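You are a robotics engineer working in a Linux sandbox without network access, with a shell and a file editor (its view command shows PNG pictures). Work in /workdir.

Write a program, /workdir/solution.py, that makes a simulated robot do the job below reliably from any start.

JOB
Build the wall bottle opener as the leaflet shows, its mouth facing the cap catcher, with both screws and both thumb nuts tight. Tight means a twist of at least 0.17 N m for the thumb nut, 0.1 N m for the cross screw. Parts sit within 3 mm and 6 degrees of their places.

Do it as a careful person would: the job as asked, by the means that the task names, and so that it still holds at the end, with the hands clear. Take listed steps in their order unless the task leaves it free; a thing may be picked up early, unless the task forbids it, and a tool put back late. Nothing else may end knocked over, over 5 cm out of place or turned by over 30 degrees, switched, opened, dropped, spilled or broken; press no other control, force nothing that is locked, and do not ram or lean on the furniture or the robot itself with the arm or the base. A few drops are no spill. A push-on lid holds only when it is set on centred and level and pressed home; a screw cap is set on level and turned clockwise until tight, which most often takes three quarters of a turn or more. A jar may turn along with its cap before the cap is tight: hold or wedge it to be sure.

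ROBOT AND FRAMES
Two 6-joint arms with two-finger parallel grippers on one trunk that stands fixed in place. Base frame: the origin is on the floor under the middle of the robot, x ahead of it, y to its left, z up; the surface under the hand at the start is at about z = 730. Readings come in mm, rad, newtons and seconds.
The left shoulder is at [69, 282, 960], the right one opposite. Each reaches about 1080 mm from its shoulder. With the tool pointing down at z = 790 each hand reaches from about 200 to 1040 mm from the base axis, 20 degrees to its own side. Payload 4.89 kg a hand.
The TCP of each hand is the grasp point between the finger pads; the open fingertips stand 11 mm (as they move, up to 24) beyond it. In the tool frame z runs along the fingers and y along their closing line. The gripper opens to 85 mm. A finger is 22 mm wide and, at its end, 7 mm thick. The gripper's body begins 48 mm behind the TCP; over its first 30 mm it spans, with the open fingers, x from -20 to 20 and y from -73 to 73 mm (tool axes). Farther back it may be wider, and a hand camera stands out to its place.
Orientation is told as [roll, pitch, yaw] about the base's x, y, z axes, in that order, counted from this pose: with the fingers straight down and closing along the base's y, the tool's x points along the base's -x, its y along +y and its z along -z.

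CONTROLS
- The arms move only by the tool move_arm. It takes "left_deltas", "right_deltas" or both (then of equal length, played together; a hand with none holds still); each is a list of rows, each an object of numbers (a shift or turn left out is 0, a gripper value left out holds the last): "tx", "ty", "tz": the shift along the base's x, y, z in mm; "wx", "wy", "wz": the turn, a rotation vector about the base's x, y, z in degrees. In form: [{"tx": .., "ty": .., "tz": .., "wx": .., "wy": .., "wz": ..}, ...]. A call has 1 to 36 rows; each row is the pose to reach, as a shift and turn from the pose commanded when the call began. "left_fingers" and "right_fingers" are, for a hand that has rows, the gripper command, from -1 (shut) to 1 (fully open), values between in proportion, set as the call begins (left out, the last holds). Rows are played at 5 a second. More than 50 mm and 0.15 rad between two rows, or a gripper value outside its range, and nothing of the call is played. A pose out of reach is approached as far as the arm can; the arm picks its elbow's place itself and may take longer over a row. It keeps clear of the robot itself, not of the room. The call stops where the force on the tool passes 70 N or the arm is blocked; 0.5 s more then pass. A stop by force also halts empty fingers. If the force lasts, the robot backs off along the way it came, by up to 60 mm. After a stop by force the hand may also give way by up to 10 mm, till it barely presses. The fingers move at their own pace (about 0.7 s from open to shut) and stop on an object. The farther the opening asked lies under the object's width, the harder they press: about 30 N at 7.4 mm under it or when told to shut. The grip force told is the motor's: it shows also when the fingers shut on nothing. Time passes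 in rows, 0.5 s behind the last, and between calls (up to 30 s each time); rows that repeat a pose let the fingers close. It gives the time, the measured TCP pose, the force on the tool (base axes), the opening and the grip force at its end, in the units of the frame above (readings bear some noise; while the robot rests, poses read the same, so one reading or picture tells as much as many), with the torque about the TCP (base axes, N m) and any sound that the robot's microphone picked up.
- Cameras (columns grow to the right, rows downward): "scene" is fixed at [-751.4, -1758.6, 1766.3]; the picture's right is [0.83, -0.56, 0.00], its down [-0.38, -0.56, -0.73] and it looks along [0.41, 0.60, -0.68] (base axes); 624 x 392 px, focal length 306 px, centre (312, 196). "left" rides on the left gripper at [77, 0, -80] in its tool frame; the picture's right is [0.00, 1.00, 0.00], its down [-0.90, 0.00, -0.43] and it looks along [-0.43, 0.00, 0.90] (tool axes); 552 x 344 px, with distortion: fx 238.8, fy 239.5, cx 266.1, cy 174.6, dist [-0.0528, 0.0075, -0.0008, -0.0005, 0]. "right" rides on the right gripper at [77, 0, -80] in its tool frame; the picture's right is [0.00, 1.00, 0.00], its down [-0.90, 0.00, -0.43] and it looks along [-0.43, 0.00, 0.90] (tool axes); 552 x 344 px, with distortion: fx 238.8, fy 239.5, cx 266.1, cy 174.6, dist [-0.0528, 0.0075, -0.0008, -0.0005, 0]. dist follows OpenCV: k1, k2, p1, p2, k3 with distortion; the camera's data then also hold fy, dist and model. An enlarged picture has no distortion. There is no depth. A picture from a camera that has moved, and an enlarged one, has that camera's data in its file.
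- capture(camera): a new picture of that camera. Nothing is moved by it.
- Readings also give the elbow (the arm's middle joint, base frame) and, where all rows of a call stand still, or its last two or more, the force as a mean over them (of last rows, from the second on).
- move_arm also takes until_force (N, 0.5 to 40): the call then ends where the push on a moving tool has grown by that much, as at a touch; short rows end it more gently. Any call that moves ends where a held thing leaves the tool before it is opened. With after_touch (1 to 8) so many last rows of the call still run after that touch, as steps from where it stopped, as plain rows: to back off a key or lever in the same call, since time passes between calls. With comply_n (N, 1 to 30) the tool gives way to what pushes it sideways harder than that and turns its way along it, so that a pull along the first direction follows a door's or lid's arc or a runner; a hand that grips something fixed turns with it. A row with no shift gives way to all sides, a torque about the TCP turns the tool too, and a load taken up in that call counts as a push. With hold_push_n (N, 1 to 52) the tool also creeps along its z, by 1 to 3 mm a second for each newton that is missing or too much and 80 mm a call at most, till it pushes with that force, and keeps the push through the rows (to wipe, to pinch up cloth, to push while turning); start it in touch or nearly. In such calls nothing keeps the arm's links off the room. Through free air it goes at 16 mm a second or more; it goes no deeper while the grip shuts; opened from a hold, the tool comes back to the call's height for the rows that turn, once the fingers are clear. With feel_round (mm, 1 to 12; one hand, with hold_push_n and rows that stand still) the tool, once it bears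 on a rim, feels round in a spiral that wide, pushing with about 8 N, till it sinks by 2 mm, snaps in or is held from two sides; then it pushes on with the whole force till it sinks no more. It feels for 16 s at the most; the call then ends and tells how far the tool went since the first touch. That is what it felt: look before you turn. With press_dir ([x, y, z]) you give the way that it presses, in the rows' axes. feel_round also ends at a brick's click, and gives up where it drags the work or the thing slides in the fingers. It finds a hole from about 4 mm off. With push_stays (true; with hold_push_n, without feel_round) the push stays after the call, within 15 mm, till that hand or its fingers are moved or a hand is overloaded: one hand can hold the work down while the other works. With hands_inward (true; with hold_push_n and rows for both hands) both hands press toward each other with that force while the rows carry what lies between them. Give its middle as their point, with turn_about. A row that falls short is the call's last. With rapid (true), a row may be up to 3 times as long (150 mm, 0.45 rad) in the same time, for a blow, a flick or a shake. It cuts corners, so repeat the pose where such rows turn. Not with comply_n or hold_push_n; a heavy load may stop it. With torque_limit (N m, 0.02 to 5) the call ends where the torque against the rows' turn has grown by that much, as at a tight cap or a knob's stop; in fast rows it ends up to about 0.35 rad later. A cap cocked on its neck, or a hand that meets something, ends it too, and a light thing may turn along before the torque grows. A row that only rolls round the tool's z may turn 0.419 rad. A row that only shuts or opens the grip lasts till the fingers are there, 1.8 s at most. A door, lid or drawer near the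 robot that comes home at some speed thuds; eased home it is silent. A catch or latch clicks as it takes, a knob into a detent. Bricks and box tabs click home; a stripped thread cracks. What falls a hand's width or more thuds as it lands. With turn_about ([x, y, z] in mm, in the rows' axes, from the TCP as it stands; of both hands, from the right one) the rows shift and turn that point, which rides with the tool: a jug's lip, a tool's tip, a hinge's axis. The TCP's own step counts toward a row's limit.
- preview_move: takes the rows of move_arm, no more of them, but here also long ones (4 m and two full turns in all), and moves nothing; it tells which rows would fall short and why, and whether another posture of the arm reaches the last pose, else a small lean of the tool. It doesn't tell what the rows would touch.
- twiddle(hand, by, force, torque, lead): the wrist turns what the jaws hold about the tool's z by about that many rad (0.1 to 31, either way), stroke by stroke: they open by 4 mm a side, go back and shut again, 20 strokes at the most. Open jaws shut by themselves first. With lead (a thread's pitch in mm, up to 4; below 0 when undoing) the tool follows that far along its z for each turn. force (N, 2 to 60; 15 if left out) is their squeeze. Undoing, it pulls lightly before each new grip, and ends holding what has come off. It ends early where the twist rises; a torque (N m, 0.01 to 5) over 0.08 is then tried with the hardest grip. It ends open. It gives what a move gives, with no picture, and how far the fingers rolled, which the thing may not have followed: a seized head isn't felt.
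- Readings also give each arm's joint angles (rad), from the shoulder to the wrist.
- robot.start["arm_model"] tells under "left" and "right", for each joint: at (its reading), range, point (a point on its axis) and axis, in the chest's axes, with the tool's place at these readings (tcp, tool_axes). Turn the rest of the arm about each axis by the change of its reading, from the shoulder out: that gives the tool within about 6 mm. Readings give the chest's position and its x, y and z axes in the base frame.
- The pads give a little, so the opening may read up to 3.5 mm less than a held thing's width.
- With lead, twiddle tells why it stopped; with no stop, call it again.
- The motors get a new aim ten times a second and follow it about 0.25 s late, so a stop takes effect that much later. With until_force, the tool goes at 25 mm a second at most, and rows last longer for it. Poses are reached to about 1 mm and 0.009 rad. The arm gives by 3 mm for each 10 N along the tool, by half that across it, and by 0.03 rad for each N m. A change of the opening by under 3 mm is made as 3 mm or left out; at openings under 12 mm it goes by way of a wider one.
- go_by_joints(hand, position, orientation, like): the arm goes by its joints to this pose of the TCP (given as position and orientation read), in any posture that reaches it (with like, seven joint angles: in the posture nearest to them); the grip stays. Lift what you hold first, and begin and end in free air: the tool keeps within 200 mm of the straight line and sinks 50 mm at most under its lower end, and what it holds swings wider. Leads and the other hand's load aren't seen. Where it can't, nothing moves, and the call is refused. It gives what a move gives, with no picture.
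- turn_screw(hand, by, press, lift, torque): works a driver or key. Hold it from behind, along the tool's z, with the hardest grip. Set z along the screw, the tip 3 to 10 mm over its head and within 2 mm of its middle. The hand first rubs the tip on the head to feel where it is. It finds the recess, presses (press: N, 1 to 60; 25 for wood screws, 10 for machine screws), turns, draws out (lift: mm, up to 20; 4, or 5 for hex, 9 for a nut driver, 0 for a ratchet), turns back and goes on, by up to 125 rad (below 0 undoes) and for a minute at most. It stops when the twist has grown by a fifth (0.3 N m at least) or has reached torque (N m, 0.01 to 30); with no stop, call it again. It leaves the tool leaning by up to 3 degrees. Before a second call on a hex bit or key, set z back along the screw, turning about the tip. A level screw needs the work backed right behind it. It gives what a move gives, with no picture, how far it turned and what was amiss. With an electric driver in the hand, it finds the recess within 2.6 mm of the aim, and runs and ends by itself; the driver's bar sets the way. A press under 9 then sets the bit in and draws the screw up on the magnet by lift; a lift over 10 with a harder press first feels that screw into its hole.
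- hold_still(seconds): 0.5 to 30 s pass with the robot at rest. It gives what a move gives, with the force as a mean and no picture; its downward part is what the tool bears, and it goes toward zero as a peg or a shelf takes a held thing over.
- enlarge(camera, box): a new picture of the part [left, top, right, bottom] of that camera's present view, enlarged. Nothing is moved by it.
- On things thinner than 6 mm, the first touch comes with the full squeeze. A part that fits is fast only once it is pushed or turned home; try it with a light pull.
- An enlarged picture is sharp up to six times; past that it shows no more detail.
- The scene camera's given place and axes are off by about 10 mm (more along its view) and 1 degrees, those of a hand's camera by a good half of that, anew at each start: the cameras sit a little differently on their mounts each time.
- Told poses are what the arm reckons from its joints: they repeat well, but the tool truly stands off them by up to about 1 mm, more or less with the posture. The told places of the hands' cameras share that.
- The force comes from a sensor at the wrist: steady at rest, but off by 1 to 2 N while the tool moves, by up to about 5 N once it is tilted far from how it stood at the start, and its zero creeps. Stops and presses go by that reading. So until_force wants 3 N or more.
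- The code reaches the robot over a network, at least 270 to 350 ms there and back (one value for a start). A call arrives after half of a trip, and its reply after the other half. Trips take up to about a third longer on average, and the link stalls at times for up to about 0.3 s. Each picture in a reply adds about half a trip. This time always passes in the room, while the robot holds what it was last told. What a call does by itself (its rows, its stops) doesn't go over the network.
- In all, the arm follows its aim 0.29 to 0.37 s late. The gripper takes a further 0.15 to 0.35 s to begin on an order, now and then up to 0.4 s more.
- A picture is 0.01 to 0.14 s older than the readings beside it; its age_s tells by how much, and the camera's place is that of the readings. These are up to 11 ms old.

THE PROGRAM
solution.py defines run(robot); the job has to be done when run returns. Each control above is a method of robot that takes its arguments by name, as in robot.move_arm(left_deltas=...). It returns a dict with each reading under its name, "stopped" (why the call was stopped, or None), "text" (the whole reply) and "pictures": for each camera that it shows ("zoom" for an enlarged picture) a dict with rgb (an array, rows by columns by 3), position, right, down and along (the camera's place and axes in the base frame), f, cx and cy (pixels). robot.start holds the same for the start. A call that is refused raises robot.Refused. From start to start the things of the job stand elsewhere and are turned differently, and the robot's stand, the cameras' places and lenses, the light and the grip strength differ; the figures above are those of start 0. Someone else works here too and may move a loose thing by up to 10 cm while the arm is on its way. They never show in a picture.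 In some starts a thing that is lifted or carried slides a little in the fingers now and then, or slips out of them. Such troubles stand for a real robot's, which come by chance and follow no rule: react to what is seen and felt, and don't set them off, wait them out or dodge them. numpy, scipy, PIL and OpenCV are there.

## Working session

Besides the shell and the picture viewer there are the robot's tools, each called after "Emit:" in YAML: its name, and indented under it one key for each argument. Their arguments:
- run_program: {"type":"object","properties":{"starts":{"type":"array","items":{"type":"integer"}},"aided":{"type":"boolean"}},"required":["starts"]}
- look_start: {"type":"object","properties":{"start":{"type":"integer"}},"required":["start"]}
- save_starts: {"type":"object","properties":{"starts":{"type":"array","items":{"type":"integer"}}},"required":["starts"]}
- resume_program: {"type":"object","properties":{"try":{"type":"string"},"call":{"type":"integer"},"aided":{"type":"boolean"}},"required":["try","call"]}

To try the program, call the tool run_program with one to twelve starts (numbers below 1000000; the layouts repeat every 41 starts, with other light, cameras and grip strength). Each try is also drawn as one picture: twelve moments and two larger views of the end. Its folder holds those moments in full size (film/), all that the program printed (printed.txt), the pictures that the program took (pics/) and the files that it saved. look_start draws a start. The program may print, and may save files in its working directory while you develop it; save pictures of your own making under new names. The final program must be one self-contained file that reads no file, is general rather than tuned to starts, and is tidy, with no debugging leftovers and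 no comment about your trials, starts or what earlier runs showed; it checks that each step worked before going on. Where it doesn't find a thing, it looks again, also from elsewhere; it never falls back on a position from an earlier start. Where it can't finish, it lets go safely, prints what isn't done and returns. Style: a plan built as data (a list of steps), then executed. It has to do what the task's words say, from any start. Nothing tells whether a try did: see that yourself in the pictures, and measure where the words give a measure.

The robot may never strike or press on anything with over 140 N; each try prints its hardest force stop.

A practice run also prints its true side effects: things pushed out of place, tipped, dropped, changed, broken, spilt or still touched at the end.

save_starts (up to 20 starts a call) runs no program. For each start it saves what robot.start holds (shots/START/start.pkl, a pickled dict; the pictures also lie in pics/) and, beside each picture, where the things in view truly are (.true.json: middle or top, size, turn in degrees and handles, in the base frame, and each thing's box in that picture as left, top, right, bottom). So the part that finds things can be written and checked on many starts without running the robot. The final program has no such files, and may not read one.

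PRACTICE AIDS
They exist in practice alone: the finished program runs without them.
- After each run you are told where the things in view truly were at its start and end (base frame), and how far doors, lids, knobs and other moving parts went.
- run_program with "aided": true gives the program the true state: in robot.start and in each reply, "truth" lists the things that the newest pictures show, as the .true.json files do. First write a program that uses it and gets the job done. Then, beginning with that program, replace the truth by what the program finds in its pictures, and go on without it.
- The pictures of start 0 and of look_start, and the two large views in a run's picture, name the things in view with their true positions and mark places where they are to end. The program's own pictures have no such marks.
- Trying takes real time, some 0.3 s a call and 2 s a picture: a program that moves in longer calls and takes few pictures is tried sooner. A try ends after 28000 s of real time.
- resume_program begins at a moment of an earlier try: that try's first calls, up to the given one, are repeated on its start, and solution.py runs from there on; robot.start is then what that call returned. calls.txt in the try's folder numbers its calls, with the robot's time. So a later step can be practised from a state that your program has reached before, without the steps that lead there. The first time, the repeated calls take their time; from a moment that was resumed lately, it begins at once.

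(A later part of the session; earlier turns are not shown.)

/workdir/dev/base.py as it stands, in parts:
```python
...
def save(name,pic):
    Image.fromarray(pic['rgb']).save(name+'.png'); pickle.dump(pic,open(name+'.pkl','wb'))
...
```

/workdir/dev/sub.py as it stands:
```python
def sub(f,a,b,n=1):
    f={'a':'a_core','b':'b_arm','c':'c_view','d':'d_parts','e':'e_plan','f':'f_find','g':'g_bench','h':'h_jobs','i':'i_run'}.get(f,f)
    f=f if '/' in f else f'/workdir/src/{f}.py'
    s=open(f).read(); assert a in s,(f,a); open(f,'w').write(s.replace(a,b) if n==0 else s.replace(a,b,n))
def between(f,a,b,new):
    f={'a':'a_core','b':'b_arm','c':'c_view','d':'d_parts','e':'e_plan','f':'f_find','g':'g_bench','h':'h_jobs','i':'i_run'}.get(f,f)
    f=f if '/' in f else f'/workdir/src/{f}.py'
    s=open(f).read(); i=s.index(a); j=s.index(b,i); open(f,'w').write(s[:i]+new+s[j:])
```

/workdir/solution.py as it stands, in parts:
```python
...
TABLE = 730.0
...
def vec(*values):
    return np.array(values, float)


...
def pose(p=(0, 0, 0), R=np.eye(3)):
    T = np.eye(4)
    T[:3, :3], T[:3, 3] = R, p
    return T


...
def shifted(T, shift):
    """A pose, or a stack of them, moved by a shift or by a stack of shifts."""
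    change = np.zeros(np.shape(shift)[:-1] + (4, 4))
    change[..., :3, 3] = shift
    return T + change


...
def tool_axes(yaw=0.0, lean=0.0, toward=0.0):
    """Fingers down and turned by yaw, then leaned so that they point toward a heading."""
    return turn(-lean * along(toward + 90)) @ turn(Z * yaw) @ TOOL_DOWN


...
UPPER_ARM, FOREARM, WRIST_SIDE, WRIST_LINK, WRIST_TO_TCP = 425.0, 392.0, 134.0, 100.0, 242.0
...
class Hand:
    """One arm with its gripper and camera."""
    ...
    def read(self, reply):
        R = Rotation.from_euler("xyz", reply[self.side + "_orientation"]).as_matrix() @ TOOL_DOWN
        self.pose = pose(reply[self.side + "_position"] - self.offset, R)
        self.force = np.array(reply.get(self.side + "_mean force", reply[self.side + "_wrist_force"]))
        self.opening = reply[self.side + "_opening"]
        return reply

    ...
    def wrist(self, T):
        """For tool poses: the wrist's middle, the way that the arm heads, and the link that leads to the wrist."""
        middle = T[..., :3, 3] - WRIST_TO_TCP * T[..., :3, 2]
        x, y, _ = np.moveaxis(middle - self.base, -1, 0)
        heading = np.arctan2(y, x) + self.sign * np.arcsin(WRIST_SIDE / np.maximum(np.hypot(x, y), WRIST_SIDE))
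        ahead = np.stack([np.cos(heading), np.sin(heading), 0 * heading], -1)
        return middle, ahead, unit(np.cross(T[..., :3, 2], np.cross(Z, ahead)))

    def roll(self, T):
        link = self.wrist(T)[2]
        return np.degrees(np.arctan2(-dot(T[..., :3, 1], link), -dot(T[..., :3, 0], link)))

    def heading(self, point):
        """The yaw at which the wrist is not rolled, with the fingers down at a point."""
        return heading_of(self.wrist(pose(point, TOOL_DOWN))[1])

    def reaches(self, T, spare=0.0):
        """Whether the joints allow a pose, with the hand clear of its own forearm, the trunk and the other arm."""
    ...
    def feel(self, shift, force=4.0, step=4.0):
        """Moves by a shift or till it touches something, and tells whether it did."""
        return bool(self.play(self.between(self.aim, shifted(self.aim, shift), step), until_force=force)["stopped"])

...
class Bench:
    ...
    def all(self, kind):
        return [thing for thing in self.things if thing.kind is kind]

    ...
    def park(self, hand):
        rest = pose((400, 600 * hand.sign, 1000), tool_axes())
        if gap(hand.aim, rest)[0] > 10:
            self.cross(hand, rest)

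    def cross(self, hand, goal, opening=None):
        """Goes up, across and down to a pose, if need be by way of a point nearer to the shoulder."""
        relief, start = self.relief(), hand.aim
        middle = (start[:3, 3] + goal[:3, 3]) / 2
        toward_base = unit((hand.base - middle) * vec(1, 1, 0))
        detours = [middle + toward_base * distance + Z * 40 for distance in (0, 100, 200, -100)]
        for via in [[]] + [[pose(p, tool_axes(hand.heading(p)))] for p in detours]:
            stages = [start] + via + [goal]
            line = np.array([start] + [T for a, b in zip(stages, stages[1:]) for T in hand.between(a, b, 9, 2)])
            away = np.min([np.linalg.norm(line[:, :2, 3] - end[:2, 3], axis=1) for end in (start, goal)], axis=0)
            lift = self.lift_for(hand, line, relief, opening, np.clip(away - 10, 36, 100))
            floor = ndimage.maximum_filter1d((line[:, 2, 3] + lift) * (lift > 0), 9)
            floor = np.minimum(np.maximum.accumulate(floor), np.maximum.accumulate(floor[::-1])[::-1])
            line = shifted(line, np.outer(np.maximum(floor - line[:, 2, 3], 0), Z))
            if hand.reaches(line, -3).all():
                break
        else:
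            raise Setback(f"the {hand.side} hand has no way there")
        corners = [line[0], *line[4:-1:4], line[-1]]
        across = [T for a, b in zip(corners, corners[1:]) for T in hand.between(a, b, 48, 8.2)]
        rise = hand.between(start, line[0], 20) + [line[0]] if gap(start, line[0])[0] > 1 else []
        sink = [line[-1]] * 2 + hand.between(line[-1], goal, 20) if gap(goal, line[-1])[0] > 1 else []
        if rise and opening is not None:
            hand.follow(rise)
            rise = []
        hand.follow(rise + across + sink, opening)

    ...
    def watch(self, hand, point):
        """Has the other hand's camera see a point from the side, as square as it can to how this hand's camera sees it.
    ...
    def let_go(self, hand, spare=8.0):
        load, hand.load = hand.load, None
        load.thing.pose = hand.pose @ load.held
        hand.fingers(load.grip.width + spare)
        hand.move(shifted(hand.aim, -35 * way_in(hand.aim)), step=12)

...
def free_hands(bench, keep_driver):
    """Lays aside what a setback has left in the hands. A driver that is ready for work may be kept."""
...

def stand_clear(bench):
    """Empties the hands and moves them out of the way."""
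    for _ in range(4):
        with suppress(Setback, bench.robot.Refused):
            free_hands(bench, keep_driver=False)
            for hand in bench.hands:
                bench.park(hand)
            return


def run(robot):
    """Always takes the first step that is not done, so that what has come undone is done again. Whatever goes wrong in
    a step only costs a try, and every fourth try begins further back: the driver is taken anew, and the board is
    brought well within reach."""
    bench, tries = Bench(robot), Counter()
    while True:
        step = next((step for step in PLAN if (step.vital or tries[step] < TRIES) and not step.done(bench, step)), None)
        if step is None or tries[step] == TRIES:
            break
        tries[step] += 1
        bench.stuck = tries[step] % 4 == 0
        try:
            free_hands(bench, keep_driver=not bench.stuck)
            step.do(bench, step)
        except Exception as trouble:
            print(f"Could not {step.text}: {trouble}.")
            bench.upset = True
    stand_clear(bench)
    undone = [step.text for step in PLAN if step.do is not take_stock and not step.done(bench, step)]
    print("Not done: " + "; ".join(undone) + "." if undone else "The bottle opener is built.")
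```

```bash
cd /workdir && cp -r src old/src_ctx13b && cat > /tmp/e2.py <<'EOF'
exec(open('/workdir/dev/sub.py').read())
sub('g','''        """Goes up, across and down to a pose, if need be by way of a point nearer to the shoulder."""
''','''        """Goes up, across and down to a pose, if need be by way of a point nearer to the shoulder. A way may begin
        beyond the hand's easy reach, but not leave it again."""
''')
sub('g','''            if hand.reaches(line, -3).all():
                break
''','''            within = hand.reaches(line, -3)
            if within[within.argmax():].all():
                break
''')
between('i','def stand_clear(bench):','def run(robot):','''def stand_clear(bench):
    """Empties the hands and moves them out of the way. A load that cannot be carried off is set down where it is."""
    for _ in range(3):
        with suppress(Setback, bench.robot.Refused):
            free_hands(bench, keep_driver=False)
    for hand in bench.hands * 3:
        with suppress(Setback, bench.robot.Refused):
            if hand.load:
                hand.feel(-Z * min(hand.pose[2, 3] - TABLE, 350), force=3.5, step=10)
                bench.let_go(hand)
            bench.park(hand)


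''')
EOF
cat dev/sub.py; python3 /tmp/e2.py; cat src/*.py | grep -v '# DEV$' > solution.py && python3 -m py_compile solution.py && diff old/final_a.py solution.py
cat > dev/tpark.py <<'EOF'
import json, pickle, sys, time
exec(open(sys.argv[1]).read())
class Rb: pass
rb=Rb(); rb.start=pickle.load(open('/workdir/shots/0/start.pkl','rb'))
b=Bench(rb); rng=np.random.default_rng(1)
def follow(self,path,opening=None): self.aim=self.pose=path[-1]; self.path=path
Hand.follow=follow; Bench.check_grip=lambda s,h:None
rest=lambda h:pose((400,600*h.sign,1000),tool_axes())
n=bad=out=nowatch=0; t0=time.time()
while time.time()-t0<50:
    hand=b.hands[rng.integers(2)]; w=hand.mate
    p=vec(rng.uniform(440,920),rng.uniform(-400,400),rng.uniform(780,860))
    T=pose(p+Z*10,tool_axes(hand.heading(p)+rng.uniform(-160,160),rng.uniform(0,25),rng.uniform(0,360)))
    if not hand.reaches(T): continue
    hand.aim=hand.pose=T; w.aim=w.pose=rest(w); b.shunned=[]
    try:
        if not b.watch(hand,p): nowatch+=1; continue
    except Setback: nowatch+=1; continue
    w.aim=w.pose=w.aim@pose(-Z*90); n+=1; out+=not w.reaches(w.aim,-3); U=w.aim
    try: b.park(w)
    except Setback: bad+=1; print('stuck',w.side,U[:3,3].round(),U[:3,2].round(2),w.reaches(U,-3)) if bad<6 else 0
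print(sys.argv[1],'poses',n,'outside',out,'stuck',bad,'no watch',nowatch)
EOF
python3 dev/tpark.py old/final_a.py & python3 dev/tpark.py solution.py; wait
```

```text
def sub(f,a,b,n=1):
    f={'a':'a_core','b':'b_arm','c':'c_view','d':'d_parts','e':'e_plan','f':'f_find','g':'g_bench','h':'h_jobs','i':'i_run'}.get(f,f)
    f=f if '/' in f else f'/workdir/src/{f}.py'
    s=open(f).read(); assert a in s,(f,a); open(f,'w').write(s.replace(a,b) if n==0 else s.replace(a,b,n))
def between(f,a,b,new):
    f={'a':'a_core','b':'b_arm','c':'c_view','d':'d_parts','e':'e_plan','f':'f_find','g':'g_bench','h':'h_jobs','i':'i_run'}.get(f,f)
    f=f if '/' in f else f'/workdir/src/{f}.py'
    s=open(f).read(); i=s.index(a); j=s.index(b,i); open(f,'w').write(s[:i]+new+s[j:])
1366c1366,1367
<         """Goes up, across and down to a pose, if need be by way of a point nearer to the shoulder."""
---
>         """Goes up, across and down to a pose, if need be by way of a point nearer to the shoulder. A way may begin
>         beyond the hand's easy reach, but not leave it again."""
1379c1380,1381
<             if hand.reaches(line, -3).all():
---
>             within = hand.reaches(line, -3)
>             if within[within.argmax():].all():
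2434,2435c2436,2437
<     """Empties the hands and moves them out of the way."""
<     for _ in range(4):
---
>     """Empties the hands and moves them out of the way. A load that cannot be carried off is set down where it is."""
>     for _ in range(3):
2438,2440c2440,2445
<             for hand in bench.hands:
<                 bench.park(hand)
<             return
---
>     for hand in bench.hands * 3:
>         with suppress(Setback, bench.robot.Refused):
>             if hand.load:
>                 hand.feel(-Z * min(hand.pose[2, 3] - TABLE, 350), force=3.5, step=10)
>                 bench.let_go(hand)
>             bench.park(hand)
solution.py poses 106 outside 9 stuck 0 no watch 0
stuck left [ 356.  147. 1107.] [ 0.31 -0.29 -0.91] False
stuck left [ 356. -115. 1149.] [ 0.33 -0.26 -0.91] False
stuck right [ 702.  161. 1097.] [-0.22  0.36 -0.91] False
stuck right [ 367.  -74. 1105.] [ 0.39  0.17 -0.91] False
stuck left [ 725. -115. 1106.] [-0.2  -0.37 -0.91] False
old/final_a.py poses 108 outside 10 stuck 10 no watch 0
```

```bash
cd /workdir && cat > dev/tpark2.py <<'EOF'
import json, pickle, sys, time
exec(open(sys.argv[1]).read())
class Rb: pass
rb=Rb(); rb.start=pickle.load(open('/workdir/shots/0/start.pkl','rb'))
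b=Bench(rb); rng=np.random.default_rng(int(sys.argv[2]))
def follow(self,path,opening=None): self.aim=self.pose=path[-1]; self.path=path
Hand.follow=follow
relief=b.relief(); b.relief=lambda *a:relief
rest=lambda h:pose((400,600*h.sign,1000),tool_axes())
n=bad=out=0; t0=time.time()
while time.time()-t0<55:
    hand=b.hands[rng.integers(2)]
    p=vec(rng.uniform(400,1050),rng.uniform(-480,480),rng.choice([rng.uniform(745,860),rng.uniform(860,1080)]))
    T=pose(p,tool_axes(rng.uniform(0,360),rng.uniform(0,62),rng.uniform(0,360)))
    if not hand.reaches(T,-2): continue
    if rng.random()<0.7 and hand.reaches(T,20): continue
    T=[T,shifted(T,Z*35),T@pose(-Z*88)][rng.integers(3)]
    hand.aim=hand.pose=T; n+=1; out+=not hand.reaches(T,-3)
    try: b.park(hand)
    except Setback:
        bad+=1
        middle,ahead,link=hand.wrist(T); fe=middle-WRIST_LINK*link-hand.base
        if bad<14: print('stuck',hand.side,T[:3,3].round(),T[:3,2].round(2),hand.reaches(T,-3),'wrist',middle.round(),'stretch',np.hypot(fe@ahead,fe[2]).round(),'bend',np.degrees(np.arctan2(link[2],link@ahead)).round(),'side',(hand.sign*T[:3,2]@np.cross(Z,ahead)).round(2),'roll',hand.roll(T).round())
print(sys.argv[1],'poses',n,'outside',out,'stuck',bad)
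EOF
OMP_NUM_THREADS=1 python3 dev/tpark2.py solution.py 1 > /tmp/o1 & OMP_NUM_THREADS=1 python3 dev/tpark2.py solution.py 2 > /tmp/o2; wait; cat /tmp/o1 /tmp/o2
```

```text
stuck left [410.  -0. 799.] [ 0.48 -0.68 -0.55] True wrist [295. 165. 933.] stretch 279.0 bend 52.0 side -0.42 roll 22.0
stuck left [585. 295. 792.] [ 0.74 -0.42 -0.53] True wrist [405. 396. 919.] stretch 276.0 bend 47.0 side -0.63 roll 171.0
stuck left [588. 433. 804.] [ 0.79 -0.39 -0.47] True wrist [397. 528. 918.] stretch 268.0 bend 37.0 side -0.81 roll -32.0
stuck right [ 454. -232.  753.] [ 0.65 -0.41 -0.64] True wrist [ 297. -133.  908.] stretch 280.0 bend 30.0 side 0.68 roll -76.0
solution.py poses 3018 outside 238 stuck 4
stuck right [ 470. -134.  830.] [ 0.66  0.04 -0.75] True wrist [ 309. -144. 1011.] stretch 270.0 bend 39.0 side 0.26 roll -168.0
stuck left [544. 287. 824.] [ 0.85  0.22 -0.48] True wrist [338. 234. 940.] stretch 276.0 bend 59.0 side 0.36 roll 80.0
stuck left [480.  83. 774.] [ 0.61 -0.57 -0.56] True wrist [333. 221. 909.] stretch 281.0 bend 52.0 side -0.42 roll 72.0
stuck left [524. 152. 803.] [ 0.7  -0.27 -0.66] True wrist [354. 218. 963.] stretch 274.0 bend 48.0 side -0.11 roll -64.0
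solution.py poses 2983 outside 212 stuck 4
```

```bash
cd /workdir && python3 /tmp/chk.py; awk 'length>120' solution.py | wc -l; grep -c DEV solution.py; cp solution.py old/final_b.py; md5sum solution.py; grep -h -E "turn_screw|twiddle" runs/033_start186/calls.txt | head
```

```text
unused globals {'SIDE_X', 'run'}
unread attrs set()
0
0
656491f20fb2cf5b89d2e6dcd5d87720  solution.py
205 517.5 s turn_screw
217 585.7 s turn_screw
229 646.3 s turn_screw
241 729.6 s turn_screw
251 806.1 s turn_screw
294 938.0 s turn_screw
494 1410.7 s twiddle
495 1474.0 s twiddle
496 1499.7 s twiddle
549 1662.4 s twiddle
```

Emit:
run_program:
  starts: [190,196,197,198,199,200,201,202,203,204,205]

```text
start 190: the program ran to its end; ended at 2345 s after 928 calls; force stops 0; side effects: none; picture: runs/034_start190/film.png
truly, at the start (base frame, mm): oak backboard middle [629.0, 113.0, 771.0], turned 129.0 degrees; notched catcher side middle [782.0, -165.0, 766.0], turned -122.0 degrees; notched catcher side middle [756.0, -205.0, 766.0], turned -122.0 degrees; catcher bottom middle [731.0, -246.0, 762.0], turned -122.0 degrees; front slat middle [858.0, -77.0, 736.0], turned -82.0 degrees; front slat middle [1080.0, -166.0, 736.0], turned 164.0 degrees; cast opener middle [610.0, 323.0, 746.0], turned -89.0 degrees; thumb nut middle [879.0, -102.0, 740.0], turned 35.0 degrees; thumb nut middle [801.0, 307.0, 737.0], turned 167.0 degrees; cross screw middle [836.0, -13.0, 734.0], turned 2.0 degrees; panel rack middle [756.0, -205.0, 743.0], turned -122.0 degrees; cross screwdriver middle [837.0, 466.0, 745.0], turned -4.0 degrees; opener blank middle [718.0, 608.0, 741.0], turned 0.0 degrees
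truly, at the end (base frame, mm): oak backboard middle [630.0, 112.0, 771.0], turned 129.0 degrees; notched catcher side middle [531.0, 151.0, 772.0], turned 39.0 degrees; notched catcher side middle [612.0, 217.0, 772.0], turned 39.0 degrees; catcher bottom middle [548.0, 214.0, 768.0], turned -51.0 degrees; front slat middle [588.0, 164.0, 800.0], turned -51.0 degrees; front slat middle [1080.0, -166.0, 736.0], turned 164.0 degrees; cast opener middle [677.0, 54.0, 763.0], turned 129.0 degrees; thumb nut middle [879.0, -102.0, 740.0], turned 34.0 degrees; thumb nut middle [801.0, 307.0, 737.0], turned 167.0 degrees; cross screw middle [653.0, 35.0, 748.0], turned 17.0 degrees; maple bottle opener middle [623.0, -715.0, 741.0], turned -90.0 degrees; backing square middle [663.0, 690.0, 736.0], turned -90.0 degrees; walnut bottle opener middle [623.0, -795.0, 741.0], turned -90.0 degrees; opener blank middle [718.0, 608.0, 741.0], turned 0.0 degrees; heel block middle [748.0, 690.0, 743.0], turned -90.0 degrees
Could not drive the first screw tight: the screwdriver has twisted in the fingers.
Could not drive the first screw tight: the screwdriver slipped out of the fingers.
Could not lay the second slat over its stud: the slat is not to be found.
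Could not lay the second slat over its stud: the slat is not to be found.
Could not lay the second slat over its stud: the slat is not to be found.
Could not lay the second slat over its stud: the slat is not to be found.
Could not lay the second slat over its stud: the slat is not to be found.
Could not lay the second slat over its stud: the slat is not to be found.
Could not lay the second slat over its stud: the slat is not to be found.
Could not lay the second slat over its stud: the slat is not to be found.
Could not lay the second slat over its stud: the slat is not to be found.
Could not lay the second slat over its stud: the slat is not to be found.
Could not lay the second slat over its stud: the slat is not to be found.
Could not lay the second slat over its stud: the slat is not to be found.
Not done: lay the second slat over its stud; run the first thumb nut tight; run the second thumb nut tight.

start 196: the program ran to its end; ended at 1935 s after 540 calls; force stops 0; side effects: none; picture: runs/034_start196/film.png
truly, at the start (base frame, mm): oak backboard middle [597.0, -86.0, 771.0], turned 36.0 degrees; notched catcher side middle [607.0, -295.0, 766.0], turned -60.0 degrees; notched catcher side middle [631.0, -336.0, 766.0], turned -60.0 degrees; catcher bottom middle [656.0, -378.0, 762.0], turned -60.0 degrees; front slat middle [864.0, -389.0, 736.0], turned 160.0 degrees; front slat middle [844.0, -192.0, 736.0], turned 88.0 degrees; cast opener middle [534.0, 146.0, 746.0], turned 41.0 degrees; thumb nut middle [843.0, -234.0, 737.0], turned -111.0 degrees; cross screw middle [832.0, -1.0, 734.0], turned -141.0 degrees; cross screw middle [760.0, 126.0, 734.0], turned -173.0 degrees; panel rack middle [631.0, -336.0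, 743.0], turned -60.0 degrees; cross screwdriver middle [645.0, 299.0, 745.0], turned -36.0 degrees
truly, at the end (base frame, mm): oak backboard middle [600.0, -84.0, 771.0], turned 37.0 degrees; notched catcher side middle [705.0, -70.0, 772.0], turned -53.0 degrees; notched catcher side middle [642.0, 13.0, 772.0], turned -53.0 degrees; catcher bottom middle [704.0, -6.0, 768.0], turned -143.0 degrees; front slat middle [695.0, -14.0, 800.0], turned 38.0 degrees; front slat middle [652.0, -44.0, 800.0], turned 37.0 degrees; cast opener middle [540.0, -129.0, 763.0], turned 37.0 degrees; thumb nut middle [694.0, -13.0, 813.0], turned -144.0 degrees; thumb nut middle [653.0, -44.0, 813.0], turned 99.0 degrees; cross screw middle [558.0, -154.0, 748.0], turned 77.0 degrees; backing square middle [613.0, 540.0, 736.0], turned -90.0 degrees; heel block middle [698.0, 540.0, 743.0], turned -90.0 degrees; opener blank middle [668.0, 458.0, 741.0], turned 0.0 degrees; jig base middle [678.0, 750.0, 771.0], turned -90.0 degrees; maple bottle opener middle [573.0, -865.0, 741.0], turned -90.0 degrees; panel rack middle [631.0, -336.0, 743.0], turned -60.0 degrees
The bottle opener is built.

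start 197: the program ran to its end; ended at 2053 s after 680 calls; force stops 0; side effects: none; picture: runs/034_start197/film.png
truly, at the start (base frame, mm): oak backboard middle [599.0, 125.0, 771.0], turned -7.0 degrees; notched catcher side middle [746.0, -155.0, 766.0], turned -109.0 degrees; notched catcher side middle [730.0, -200.0, 766.0], turned -109.0 degrees; catcher bottom middle [714.0, -245.0, 762.0], turned -109.0 degrees; front slat middle [864.0, -340.0, 736.0], turned -17.0 degrees; front slat middle [864.0, -73.0, 736.0], turned -153.0 degrees; cast opener middle [773.0, 303.0, 746.0], turned -35.0 degrees; thumb nut middle [810.0, 92.0, 737.0], turned 52.0 degrees; thumb nut middle [977.0, -177.0, 737.0], turned -37.0 degrees; cross screw middle [953.0, 160.0, 734.0], turned -2.0 degrees; cross screw middle [857.0, 338.0, 734.0], turned -85.0 degrees; panel rack middle [730.0, -200.0, 743.0], turned -109.0 degrees; cross screwdriver middle [749.0, 453.0, 745.0], turned -24.0 degrees; screw block middle [913.0, 230.0, 741.0], turned -90.0 degrees; nut board middle [845.0, 68.0, 743.0], turned -116.0 degrees; opener blank middle [718.0, 608.0, 741.0], turned 0.0 degrees
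truly, at the end (base frame, mm): oak backboard middle [600.0, 125.0, 771.0], turned -8.0 degrees; notched catcher side middle [698.0, 164.0, 772.0], turned -98.0 degrees; notched catcher side middle [684.0, 61.0, 772.0], turned -98.0 degrees; front slat middle [665.0, 116.0, 800.0], turned -8.0 degrees; front slat middle [717.0, 109.0, 800.0], turned -8.0 degrees; cast opener middle [525.0, 135.0, 763.0], turned -8.0 degrees; thumb nut middle [665.0, 116.0, 813.0], turned -107.0 degrees; thumb nut middle [717.0, 109.0, 813.0], turned 164.0 degrees; cross screw middle [530.0, 166.0, 748.0], turned -130.0 degrees; cross screw middle [521.0, 104.0, 748.0], turned 66.0 degrees; maple bottle opener middle [623.0, -715.0, 741.0], turned -90.0 degrees; backing square middle [663.0, 690.0, 736.0], turned -90.0 degrees; walnut bottle opener middle [623.0, -795.0, 741.0], turned -90.0 degrees; opener blank middle [718.0, 608.0, 741.0], turned 0.0 degrees; heel block middle [748.0, 690.0, 743.0], turned -90.0 degrees
Could not drive the first screw tight: the screwdriver slipped out of the fingers.
Could not put the screwdriver back: the screwdriver slipped out of the fingers.
Could not lay the first slat over its stud: the slat slipped out of the fingers.
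Could not lay the first slat over its stud: the slat slipped out of the fingers.
Could not lay the second slat over its stud: the slat is not where it was seen.
The bottle opener is built.

start 198: the program ran to its end; ended at 2010 s after 648 calls; force stops 0; side effects: none; picture: runs/034_start198/film.png
truly, at the start (base frame, mm): oak backboard middle [721.0, 90.0, 771.0], turned -91.0 degrees; notched catcher side middle [687.0, -162.0, 766.0], turned -94.0 degrees; notched catcher side middle [684.0, -210.0, 766.0], turned -94.0 degrees; catcher bottom middle [680.0, -257.0, 762.0], turned -94.0 degrees; front slat middle [867.0, -131.0, 736.0], turned -36.0 degrees; front slat middle [812.0, -297.0, 736.0], turned -177.0 degrees; cast opener middle [600.0, 354.0, 746.0], turned -79.0 degrees; thumb nut middle [785.0, -174.0, 737.0], turned 50.0 degrees; thumb nut middle [794.0, -95.0, 737.0], turned 20.0 degrees; cross screw middle [729.0, 276.0, 734.0], turned 155.0 degrees; cross screw middle [618.0, 147.0, 734.0], turned -135.0 degrees; panel rack middle [684.0, -210.0, 743.0], turned -94.0 degrees; cross screwdriver middle [860.0, 422.0, 745.0], turned 15.0 degrees; opener blank middle [668.0, 608.0, 741.0], turned 0.0 degrees; screw block middle [863.0, 230.0, 741.0], turned -90.0 degrees; heel block middle [698.0, 690.0, 743.0], turned -90.0 degrees
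truly, at the end (base frame, mm): oak backboard middle [721.0, 88.0, 771.0], turned -92.0 degrees; notched catcher side middle [770.0, -5.0, 772.0], turned -2.0 degrees; notched catcher side middle [666.0, -2.0, 772.0], turned -2.0 degrees; catcher bottom middle [717.0, -41.0, 768.0], turned -92.0 degrees; front slat middle [717.0, -29.0, 800.0], turned -91.0 degrees; front slat middle [718.0, 23.0, 800.0], turned -92.0 degrees; cast opener middle [722.0, 164.0, 763.0], turned -92.0 degrees; thumb nut middle [719.0, 22.0, 813.0], turned -61.0 degrees; thumb nut middle [717.0, -30.0, 813.0], turned -154.0 degrees; cross screw middle [754.0, 162.0, 748.0], turned 173.0 degrees; cross screw middle [692.0, 164.0, 748.0], turned -21.0 degrees; maple bottle opener middle [573.0, -715.0, 741.0], turned -90.0 degrees; backing square middle [613.0, 690.0, 736.0], turned -90.0 degrees; walnut bottle opener middle [573.0, -795.0, 741.0], turned -90.0 degrees; opener blank middle [668.0, 608.0, 741.0], turned 0.0 degrees; heel block middle [698.0, 690.0, 743.0], turned -90.0 degrees
Could not run the second thumb nut tight: the thumb nut is not where it was seen.
The bottle opener is built.

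start 199: the program ran to its end; ended at 2009 s after 553 calls; force stops 0; side effects: none; picture: runs/034_start199/film.png
truly, at the start (base frame, mm): oak backboard middle [657.0, 40.0, 771.0], turned -38.0 degrees; notched catcher side middle [694.0, -217.0, 766.0], turned -105.0 degrees; notched catcher side middle [682.0, -263.0, 766.0], turned -105.0 degrees; catcher bottom middle [670.0, -310.0, 762.0], turned -105.0 degrees; front slat middle [493.0, -185.0, 736.0], turned -29.0 degrees; front slat middle [732.0, -454.0, 736.0], turned -128.0 degrees; cast opener middle [724.0, 248.0, 746.0], turned -116.0 degrees; thumb nut middle [843.0, 255.0, 737.0], turned 78.0 degrees; thumb nut middle [930.0, -266.0, 737.0], turned 71.0 degrees; cross screw middle [827.0, -136.0, 734.0], turned -35.0 degrees; cross screw middle [852.0, 208.0, 734.0], turned -75.0 degrees; panel rack middle [682.0, -263.0, 743.0], turned -105.0 degrees; cross screwdriver middle [796.0, 328.0, 745.0], turned 3.0 degrees; opener blank middle [668.0, 508.0, 741.0], turned 0.0 degrees; screw block middle [863.0, 130.0, 741.0], turned -90.0 degrees
truly, at the end (base frame, mm): oak backboard middle [659.0, 34.0, 771.0], turned -38.0 degrees; notched catcher side middle [764.0, 17.0, 772.0], turned -128.0 degrees; notched catcher side middle [699.0, -65.0, 772.0], turned -128.0 degrees; front slat middle [711.0, -8.0, 800.0], turned -39.0 degrees; front slat middle [751.0, -40.0, 800.0], turned -38.0 degrees; cast opener middle [600.0, 81.0, 763.0], turned -38.0 degrees; thumb nut middle [710.0, -8.0, 813.0], turned -115.0 degrees; thumb nut middle [751.0, -40.0, 813.0], turned -91.0 degrees; cross screw middle [581.0, 56.0, 748.0], turned 31.0 degrees; cross screw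 middle [619.0, 104.0, 748.0], turned -131.0 degrees; backing square middle [613.0, 590.0, 736.0], turned -90.0 degrees; maple bottle opener middle [573.0, -815.0, 741.0], turned -90.0 degrees; opener blank middle [668.0, 508.0, 741.0], turned 0.0 degrees; heel block middle [698.0, 590.0, 743.0], turned -90.0 degrees; jig base middle [678.0, 800.0, 771.0], turned -90.0 degrees; walnut bottle opener middle [573.0, -895.0, 741.0], turned -90.0 degrees
The bottle opener is built.

start 200: the program ran to its end; ended at 1758 s after 534 calls; force stops 0; side effects: none; picture: runs/034_start200/film.png
truly, at the start (base frame, mm): oak backboard middle [736.0, -91.0, 771.0], turned 88.0 degrees; notched catcher side middle [792.0, -279.0, 766.0], turned -93.0 degrees; notched catcher side middle [789.0, -327.0, 766.0], turned -93.0 degrees; catcher bottom middle [786.0, -375.0, 762.0], turned -93.0 degrees; front slat middle [531.0, -296.0, 736.0], turned -12.0 degrees; front slat middle [893.0, -426.0, 736.0], turned -15.0 degrees; cast opener middle [584.0, -113.0, 746.0], turned -129.0 degrees; thumb nut middle [616.0, 59.0, 737.0], turned -38.0 degrees; thumb nut middle [848.0, -226.0, 737.0], turned 153.0 degrees; cross screw middle [909.0, 125.0, 734.0], turned -146.0 degrees; cross screw middle [669.0, 165.0, 734.0], turned 2.0 degrees; cross screwdriver middle [858.0, 217.0, 745.0], turned -16.0 degrees; opener blank middle [668.0, 408.0, 741.0], turned 0.0 degrees; screw block middle [863.0, 30.0, 741.0], turned -90.0 degrees; backing square middle [613.0, 490.0, 736.0], turned -90.0 degrees; heel block middle [698.0, 490.0, 743.0], turned -90.0 degrees
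truly, at the end (base frame, mm): oak backboard middle [726.0, -96.0, 771.0], turned 92.0 degrees; notched catcher side middle [671.0, -6.0, 772.0], turned 2.0 degrees; notched catcher side middle [775.0, -2.0, 772.0], turned 2.0 degrees; catcher bottom middle [721.0, 34.0, 768.0], turned -88.0 degrees; front slat middle [724.0, -30.0, 800.0], turned 92.0 degrees; front slat middle [722.0, 22.0, 800.0], turned -88.0 degrees; cast opener middle [729.0, -170.0, 763.0], turned 92.0 degrees; thumb nut middle [724.0, -30.0, 813.0], turned 144.0 degrees; thumb nut middle [722.0, 22.0, 813.0], turned 37.0 degrees; cross screw middle [697.0, -172.0, 748.0], turned -47.0 degrees; cross screw middle [759.0, -170.0, 748.0], turned 163.0 degrees; backing square middle [613.0, 490.0, 736.0], turned -90.0 degrees; jig base middle [678.0, 700.0, 771.0], turned -90.0 degrees; heel block middle [698.0, 490.0, 743.0], turned -90.0 degrees; opener blank middle [668.0, 408.0, 741.0], turned 0.0 degrees; maple bottle opener middle [573.0, -915.0, 741.0], turned -90.0 degrees
The bottle opener is built.

start 201: the program ran to its end; ended at 1763 s after 554 calls; force stops 0; side effects: none; picture: runs/034_start201/film.png
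truly, at the start (base frame, mm): oak backboard middle [718.0, 0.0, 771.0], turned -90.0 degrees; notched catcher side middle [614.0, -225.0, 766.0], turned -108.0 degrees; notched catcher side middle [599.0, -271.0, 766.0], turned -108.0 degrees; catcher bottom middle [584.0, -316.0, 762.0], turned -108.0 degrees; front slat middle [861.0, -244.0, 736.0], turned 23.0 degrees; front slat middle [769.0, -245.0, 736.0], turned -174.0 degrees; cast opener middle [515.0, 50.0, 746.0], turned -114.0 degrees; thumb nut middle [845.0, -122.0, 737.0], turned -48.0 degrees; thumb nut middle [917.0, -37.0, 742.0], turned -102.0 degrees; cross screw middle [740.0, 171.0, 734.0], turned -14.0 degrees; cross screw middle [812.0, -71.0, 734.0], turned 69.0 degrees; panel rack middle [599.0, -271.0, 743.0], turned -108.0 degrees
truly, at the end (base frame, mm): oak backboard middle [716.0, 1.0, 771.0], turned -91.0 degrees; notched catcher side middle [767.0, -91.0, 772.0], turned 179.0 degrees; notched catcher side middle [662.0, -89.0, 772.0], turned 179.0 degrees; catcher bottom middle [714.0, -128.0, 768.0], turned -91.0 degrees; front slat middle [715.0, -116.0, 800.0], turned 89.0 degrees; front slat middle [715.0, -64.0, 800.0], turned -91.0 degrees; cast opener middle [717.0, 76.0, 763.0], turned -91.0 degrees; thumb nut middle [715.0, -65.0, 813.0], turned 132.0 degrees; thumb nut middle [714.0, -117.0, 813.0], turned 67.0 degrees; backing square middle [613.0, 590.0, 736.0], turned -90.0 degrees; maple bottle opener middle [573.0, -815.0, 741.0], turned -90.0 degrees; opener blank middle [668.0, 508.0, 741.0], turned 0.0 degrees; heel block middle [698.0, 590.0, 743.0], turned -90.0 degrees; jig base middle [678.0, 800.0, 771.0], turned -90.0 degrees; walnut bottle opener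 middle [573.0, -895.0, 741.0], turned -90.0 degrees
The bottle opener is built.

start 202: the program ran to its end; ended at 1932 s after 638 calls; force stops 0; side effects: none; picture: runs/034_start202/film.png
truly, at the start (base frame, mm): oak backboard middle [642.0, 168.0, 771.0], turned 131.0 degrees; notched catcher side middle [670.0, -198.0, 766.0], turned -60.0 degrees; notched catcher side middle [695.0, -240.0, 766.0], turned -60.0 degrees; catcher bottom middle [719.0, -281.0, 762.0], turned -60.0 degrees; front slat middle [796.0, -44.0, 736.0], turned 95.0 degrees; front slat middle [919.0, -203.0, 736.0], turned 20.0 degrees; cast opener middle [636.0, -53.0, 746.0], turned 124.0 degrees; thumb nut middle [871.0, -97.0, 737.0], turned 172.0 degrees; thumb nut middle [1030.0, -217.0, 737.0], turned 161.0 degrees; cross screw middle [935.0, 113.0, 734.0], turned 106.0 degrees; cross screw middle [862.0, 231.0, 734.0], turned 122.0 degrees; panel rack middle [695.0, -240.0, 743.0], turned -60.0 degrees; cross screwdriver middle [938.0, 352.0, 745.0], turned -11.0 degrees; screw block middle [963.0, 180.0, 741.0], turned -90.0 degrees; opener blank middle [768.0, 558.0, 741.0], turned 0.0 degrees
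truly, at the end (base frame, mm): oak backboard middle [642.0, 168.0, 771.0], turned 132.0 degrees; notched catcher side middle [620.0, 271.0, 772.0], turned -138.0 degrees; notched catcher side middle [542.0, 202.0, 772.0], turned 42.0 degrees; catcher bottom middle [555.0, 265.0, 768.0], turned -48.0 degrees; front slat middle [598.0, 217.0, 800.0], turned 132.0 degrees; front slat middle [564.0, 256.0, 800.0], turned 132.0 degrees; cast opener middle [692.0, 112.0, 763.0], turned 132.0 degrees; thumb nut middle [598.0, 218.0, 813.0], turned 27.0 degrees; thumb nut middle [563.0, 256.0, 813.0], turned 7.0 degrees; cross screw middle [669.0, 92.0, 748.0], turned 19.0 degrees; cross screw middle [715.0, 133.0, 748.0], turned -139.0 degrees; backing square middle [713.0, 640.0, 736.0], turned -90.0 degrees; maple bottle opener middle [673.0, -765.0, 741.0], turned -90.0 degrees
Could not run the first thumb nut tight: the thumb nut slipped out of the fingers.
Could not run the first thumb nut tight: the thumb nut is not where it was seen.
The bottle opener is built.

start 203: the program ran to its end; ended at 1923 s after 622 calls; force stops 0; side effects: none; picture: runs/034_start203/film.png
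truly, at the start (base frame, mm): oak backboard middle [829.0, 95.0, 771.0], turned -93.0 degrees; notched catcher side middle [716.0, -195.0, 766.0], turned -94.0 degrees; notched catcher side middle [712.0, -243.0, 766.0], turned -94.0 degrees; catcher bottom middle [709.0, -291.0, 762.0], turned -94.0 degrees; front slat middle [898.0, -313.0, 736.0], turned -112.0 degrees; front slat middle [976.0, -220.0, 736.0], turned 77.0 degrees; cast opener middle [593.0, 207.0, 746.0], turned -3.0 degrees; thumb nut middle [690.0, -74.0, 737.0], turned 12.0 degrees; thumb nut middle [887.0, -167.0, 737.0], turned 75.0 degrees; cross screw middle [684.0, 81.0, 734.0], turned -143.0 degrees; cross screw middle [676.0, 117.0, 734.0], turned -148.0 degrees; cross screwdriver middle [813.0, 416.0, 745.0], turned 7.0 degrees; panel rack middle [712.0, -243.0, 743.0], turned -94.0 degrees; screw block middle [963.0, 180.0, 741.0], turned -90.0 degrees; opener blank middle [768.0, 558.0, 741.0], turned 0.0 degrees
truly, at the end (base frame, mm): oak backboard middle [814.0, 91.0, 771.0], turned -90.0 degrees; notched catcher side middle [866.0, 0.0, 772.0], turned 0.0 degrees; notched catcher side middle [762.0, -1.0, 772.0], turned 0.0 degrees; catcher bottom middle [814.0, -38.0, 768.0], turned -90.0 degrees; front slat middle [814.0, 26.0, 800.0], turned -89.0 degrees; front slat middle [814.0, -26.0, 800.0], turned 91.0 degrees; cast opener middle [814.0, 166.0, 763.0], turned -90.0 degrees; thumb nut middle [814.0, 25.0, 813.0], turned 59.0 degrees; thumb nut middle [814.0, -27.0, 813.0], turned -57.0 degrees; cross screw middle [845.0, 166.0, 748.0], turned 149.0 degrees; cross screw middle [783.0, 166.0, 748.0], turned -17.0 degrees; backing square middle [713.0, 640.0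, 736.0], turned -90.0 degrees; maple bottle opener middle [673.0, -765.0, 741.0], turned -90.0 degrees
The bottle opener is built.

start 204: the program ran to its end; ended at 1831 s after 573 calls; force stops 0; side effects: none; picture: runs/034_start204/film.png
truly, at the start (base frame, mm): oak backboard middle [814.0, 4.0, 771.0], turned -89.0 degrees; notched catcher side middle [776.0, -223.0, 766.0], turned -105.0 degrees; notched catcher side middle [763.0, -269.0, 766.0], turned -105.0 degrees; catcher bottom middle [751.0, -315.0, 762.0], turned -105.0 degrees; front slat middle [991.0, -393.0, 736.0], turned -43.0 degrees; front slat middle [911.0, -253.0, 736.0], turned 124.0 degrees; cast opener middle [668.0, 28.0, 746.0], turned -121.0 degrees; thumb nut middle [951.0, 40.0, 737.0], turned -70.0 degrees; thumb nut middle [674.0, -146.0, 737.0], turned -9.0 degrees; cross screw middle [714.0, 124.0, 734.0], turned -157.0 degrees; panel rack middle [763.0, -269.0, 743.0], turned -105.0 degrees; cross screwdriver middle [772.0, 223.0, 745.0], turned 13.0 degrees
truly, at the end (base frame, mm): oak backboard middle [802.0, 5.0, 771.0], turned -87.0 degrees; notched catcher side middle [859.0, -84.0, 772.0], turned 3.0 degrees; notched catcher side middle [755.0, -90.0, 772.0], turned 3.0 degrees; catcher bottom middle [809.0, -125.0, 768.0], turned -87.0 degrees; front slat middle [809.0, -113.0, 800.0], turned -87.0 degrees; front slat middle [806.0, -61.0, 800.0], turned 93.0 degrees; cast opener middle [798.0, 80.0, 763.0], turned -87.0 degrees; thumb nut middle [809.0, -113.0, 813.0], turned 126.0 degrees; thumb nut middle [806.0, -61.0, 813.0], turned 178.0 degrees; cross screw middle [767.0, 78.0, 748.0], turned -13.0 degrees; backing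 square middle [713.0, 590.0, 736.0], turned -90.0 degrees; maple bottle opener middle [673.0, -815.0, 741.0], turned -90.0 degrees
Could not stand the bottom panel in its groove: the bottom panel slipped out of the fingers.
The bottle opener is built.

start 205: the program ran to its end; ended at 1852 s after 576 calls; force stops 0; side effects: none; picture: runs/034_start205/film.png
truly, at the start (base frame, mm): oak backboard middle [744.0, 70.0, 771.0], turned -90.0 degrees; notched catcher side middle [615.0, -180.0, 766.0], turned -75.0 degrees; notched catcher side middle [627.0, -227.0, 766.0], turned -75.0 degrees; catcher bottom middle [640.0, -273.0, 762.0], turned -75.0 degrees; front slat middle [779.0, -195.0, 736.0], turned -35.0 degrees; front slat middle [849.0, -324.0, 736.0], turned -69.0 degrees; cast opener middle [544.0, 289.0, 746.0], turned 145.0 degrees; thumb nut middle [907.0, -14.0, 737.0], turned 29.0 degrees; thumb nut middle [616.0, 22.0, 737.0], turned 97.0 degrees; cross screw middle [864.0, 9.0, 734.0], turned 88.0 degrees; cross screw middle [758.0, 319.0, 734.0], turned 104.0 degrees; panel rack middle [627.0, -227.0, 743.0], turned -75.0 degrees; cross screwdriver middle [827.0, 419.0, 745.0], turned -20.0 degrees; opener blank middle [718.0, 558.0, 741.0], turned 0.0 degrees; backing square middle [663.0, 640.0, 736.0], turned -90.0 degrees; heel block middle [748.0, 640.0, 743.0], turned -90.0 degrees
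truly, at the end (base frame, mm): oak backboard middle [739.0, 69.0, 771.0], turned -91.0 degrees; notched catcher side middle [686.0, -23.0, 772.0], turned -1.0 degrees; notched catcher side middle [790.0, -23.0, 772.0], turned -1.0 degrees; catcher bottom middle [737.0, -61.0, 768.0], turned -91.0 degrees; front slat middle [738.0, 3.0, 800.0], turned -90.0 degrees; front slat middle [737.0, -49.0, 800.0], turned -90.0 degrees; cast opener middle [740.0, 144.0, 763.0], turned -91.0 degrees; thumb nut middle [737.0, -49.0, 813.0], turned 48.0 degrees; thumb nut middle [738.0, 3.0, 813.0], turned -85.0 degrees; cross screw middle [771.0, 144.0, 748.0], turned 149.0 degrees; cross screw middle [709.0, 144.0, 748.0], turned -48.0 degrees; backing square middle [663.0, 640.0, 736.0], turned -90.0 degrees; maple bottle opener middle [623.0, -765.0, 741.0], turned -90.0 degrees; opener blank middle [718.0, 558.0, 741.0], turned 0.0 degrees; walnut bottle opener middle [623.0, -845.0, 741.0], turned -90.0 degrees; heel block middle [748.0, 640.0, 743.0], turned -90.0 degrees
The bottle opener is built.
```

```bash
cd /workdir && cat > dev/t190b.py <<'EOF'
import json, glob, sys, numpy as np, cv2
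from PIL import Image, ImageDraw
run=sys.argv[1]; P=np.array(list(map(float,sys.argv[2:5]))); lo,hi=int(sys.argv[5]),int(sys.argv[6])
tiles=[]
for f in sorted(glob.glob(f'/workdir/runs/{run}/pics/*_zoom.json'),key=lambda f:int(f.split('/')[-1].split('_')[0])):
    n=int(f.split('/')[-1].split('_')[0])
    if not lo<=n<=hi: continue
    c=json.load(open(f)); d=P-c['position']; z=d@c['along']
    u=c['f']*(d@c['right'])/z+c['cx']; v=c['f']*(d@c['down'])/z+c['cy']
    im=Image.open(f[:-4]+'png').convert('RGB')
    inside=z>0 and 0<u<im.width and 0<v<im.height
    print(n,np.round(c['position']),round(z),round(u),round(v),inside)
    if inside:
        D=ImageDraw.Draw(im); D.ellipse([u-5,v-5,u+5,v+5],outline='cyan'); D.text((4,4),str(n),fill='yellow'); tiles.append(im)
tiles=tiles[:6]
W,H=552,344; out=Image.new('RGB',(W*2,H*((len(tiles)+1)//2)))
for i,t in enumerate(tiles): out.paste(t,(W*(i%2),H*(i//2)))
out.save('/workdir/pics/a.png')
EOF
python3 dev/t190b.py 034_start190 1080 -166 742 1 40; ls runs/034_start190/pics | sort -n | tail -2
```

```text
4 [ 463.  381. 1140.] 624 -68 538 False
6 [ 643.  381. 1140.] 547 -117 456 False
9 [ 746.  381. 1119.] 504 -150 310 False
11 [ 726.  130. 1119.] 515 49 322 True
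14 [ 643.  130. 1140.] 546 61 456 False
16 [ 462.  130. 1140.] 624 87 538 False
20 [ 463. -380. 1140.] 624 411 539 False
23 [ 643. -380. 1140.] 547 429 457 False
25 [ 745. -380. 1119.] 503 444 311 True
28 [ 726. -130. 1120.] 517 249 322 True
30 [ 643. -130. 1140.] 547 251 457 False
33 [ 463. -130. 1140.] 624 254 539 False
36 [ 581.   58. 1050.] 412 -130 381 False
38 [632. 173. 960.] 379 537 400 False
987_zoom.json
987_zoom.png
```

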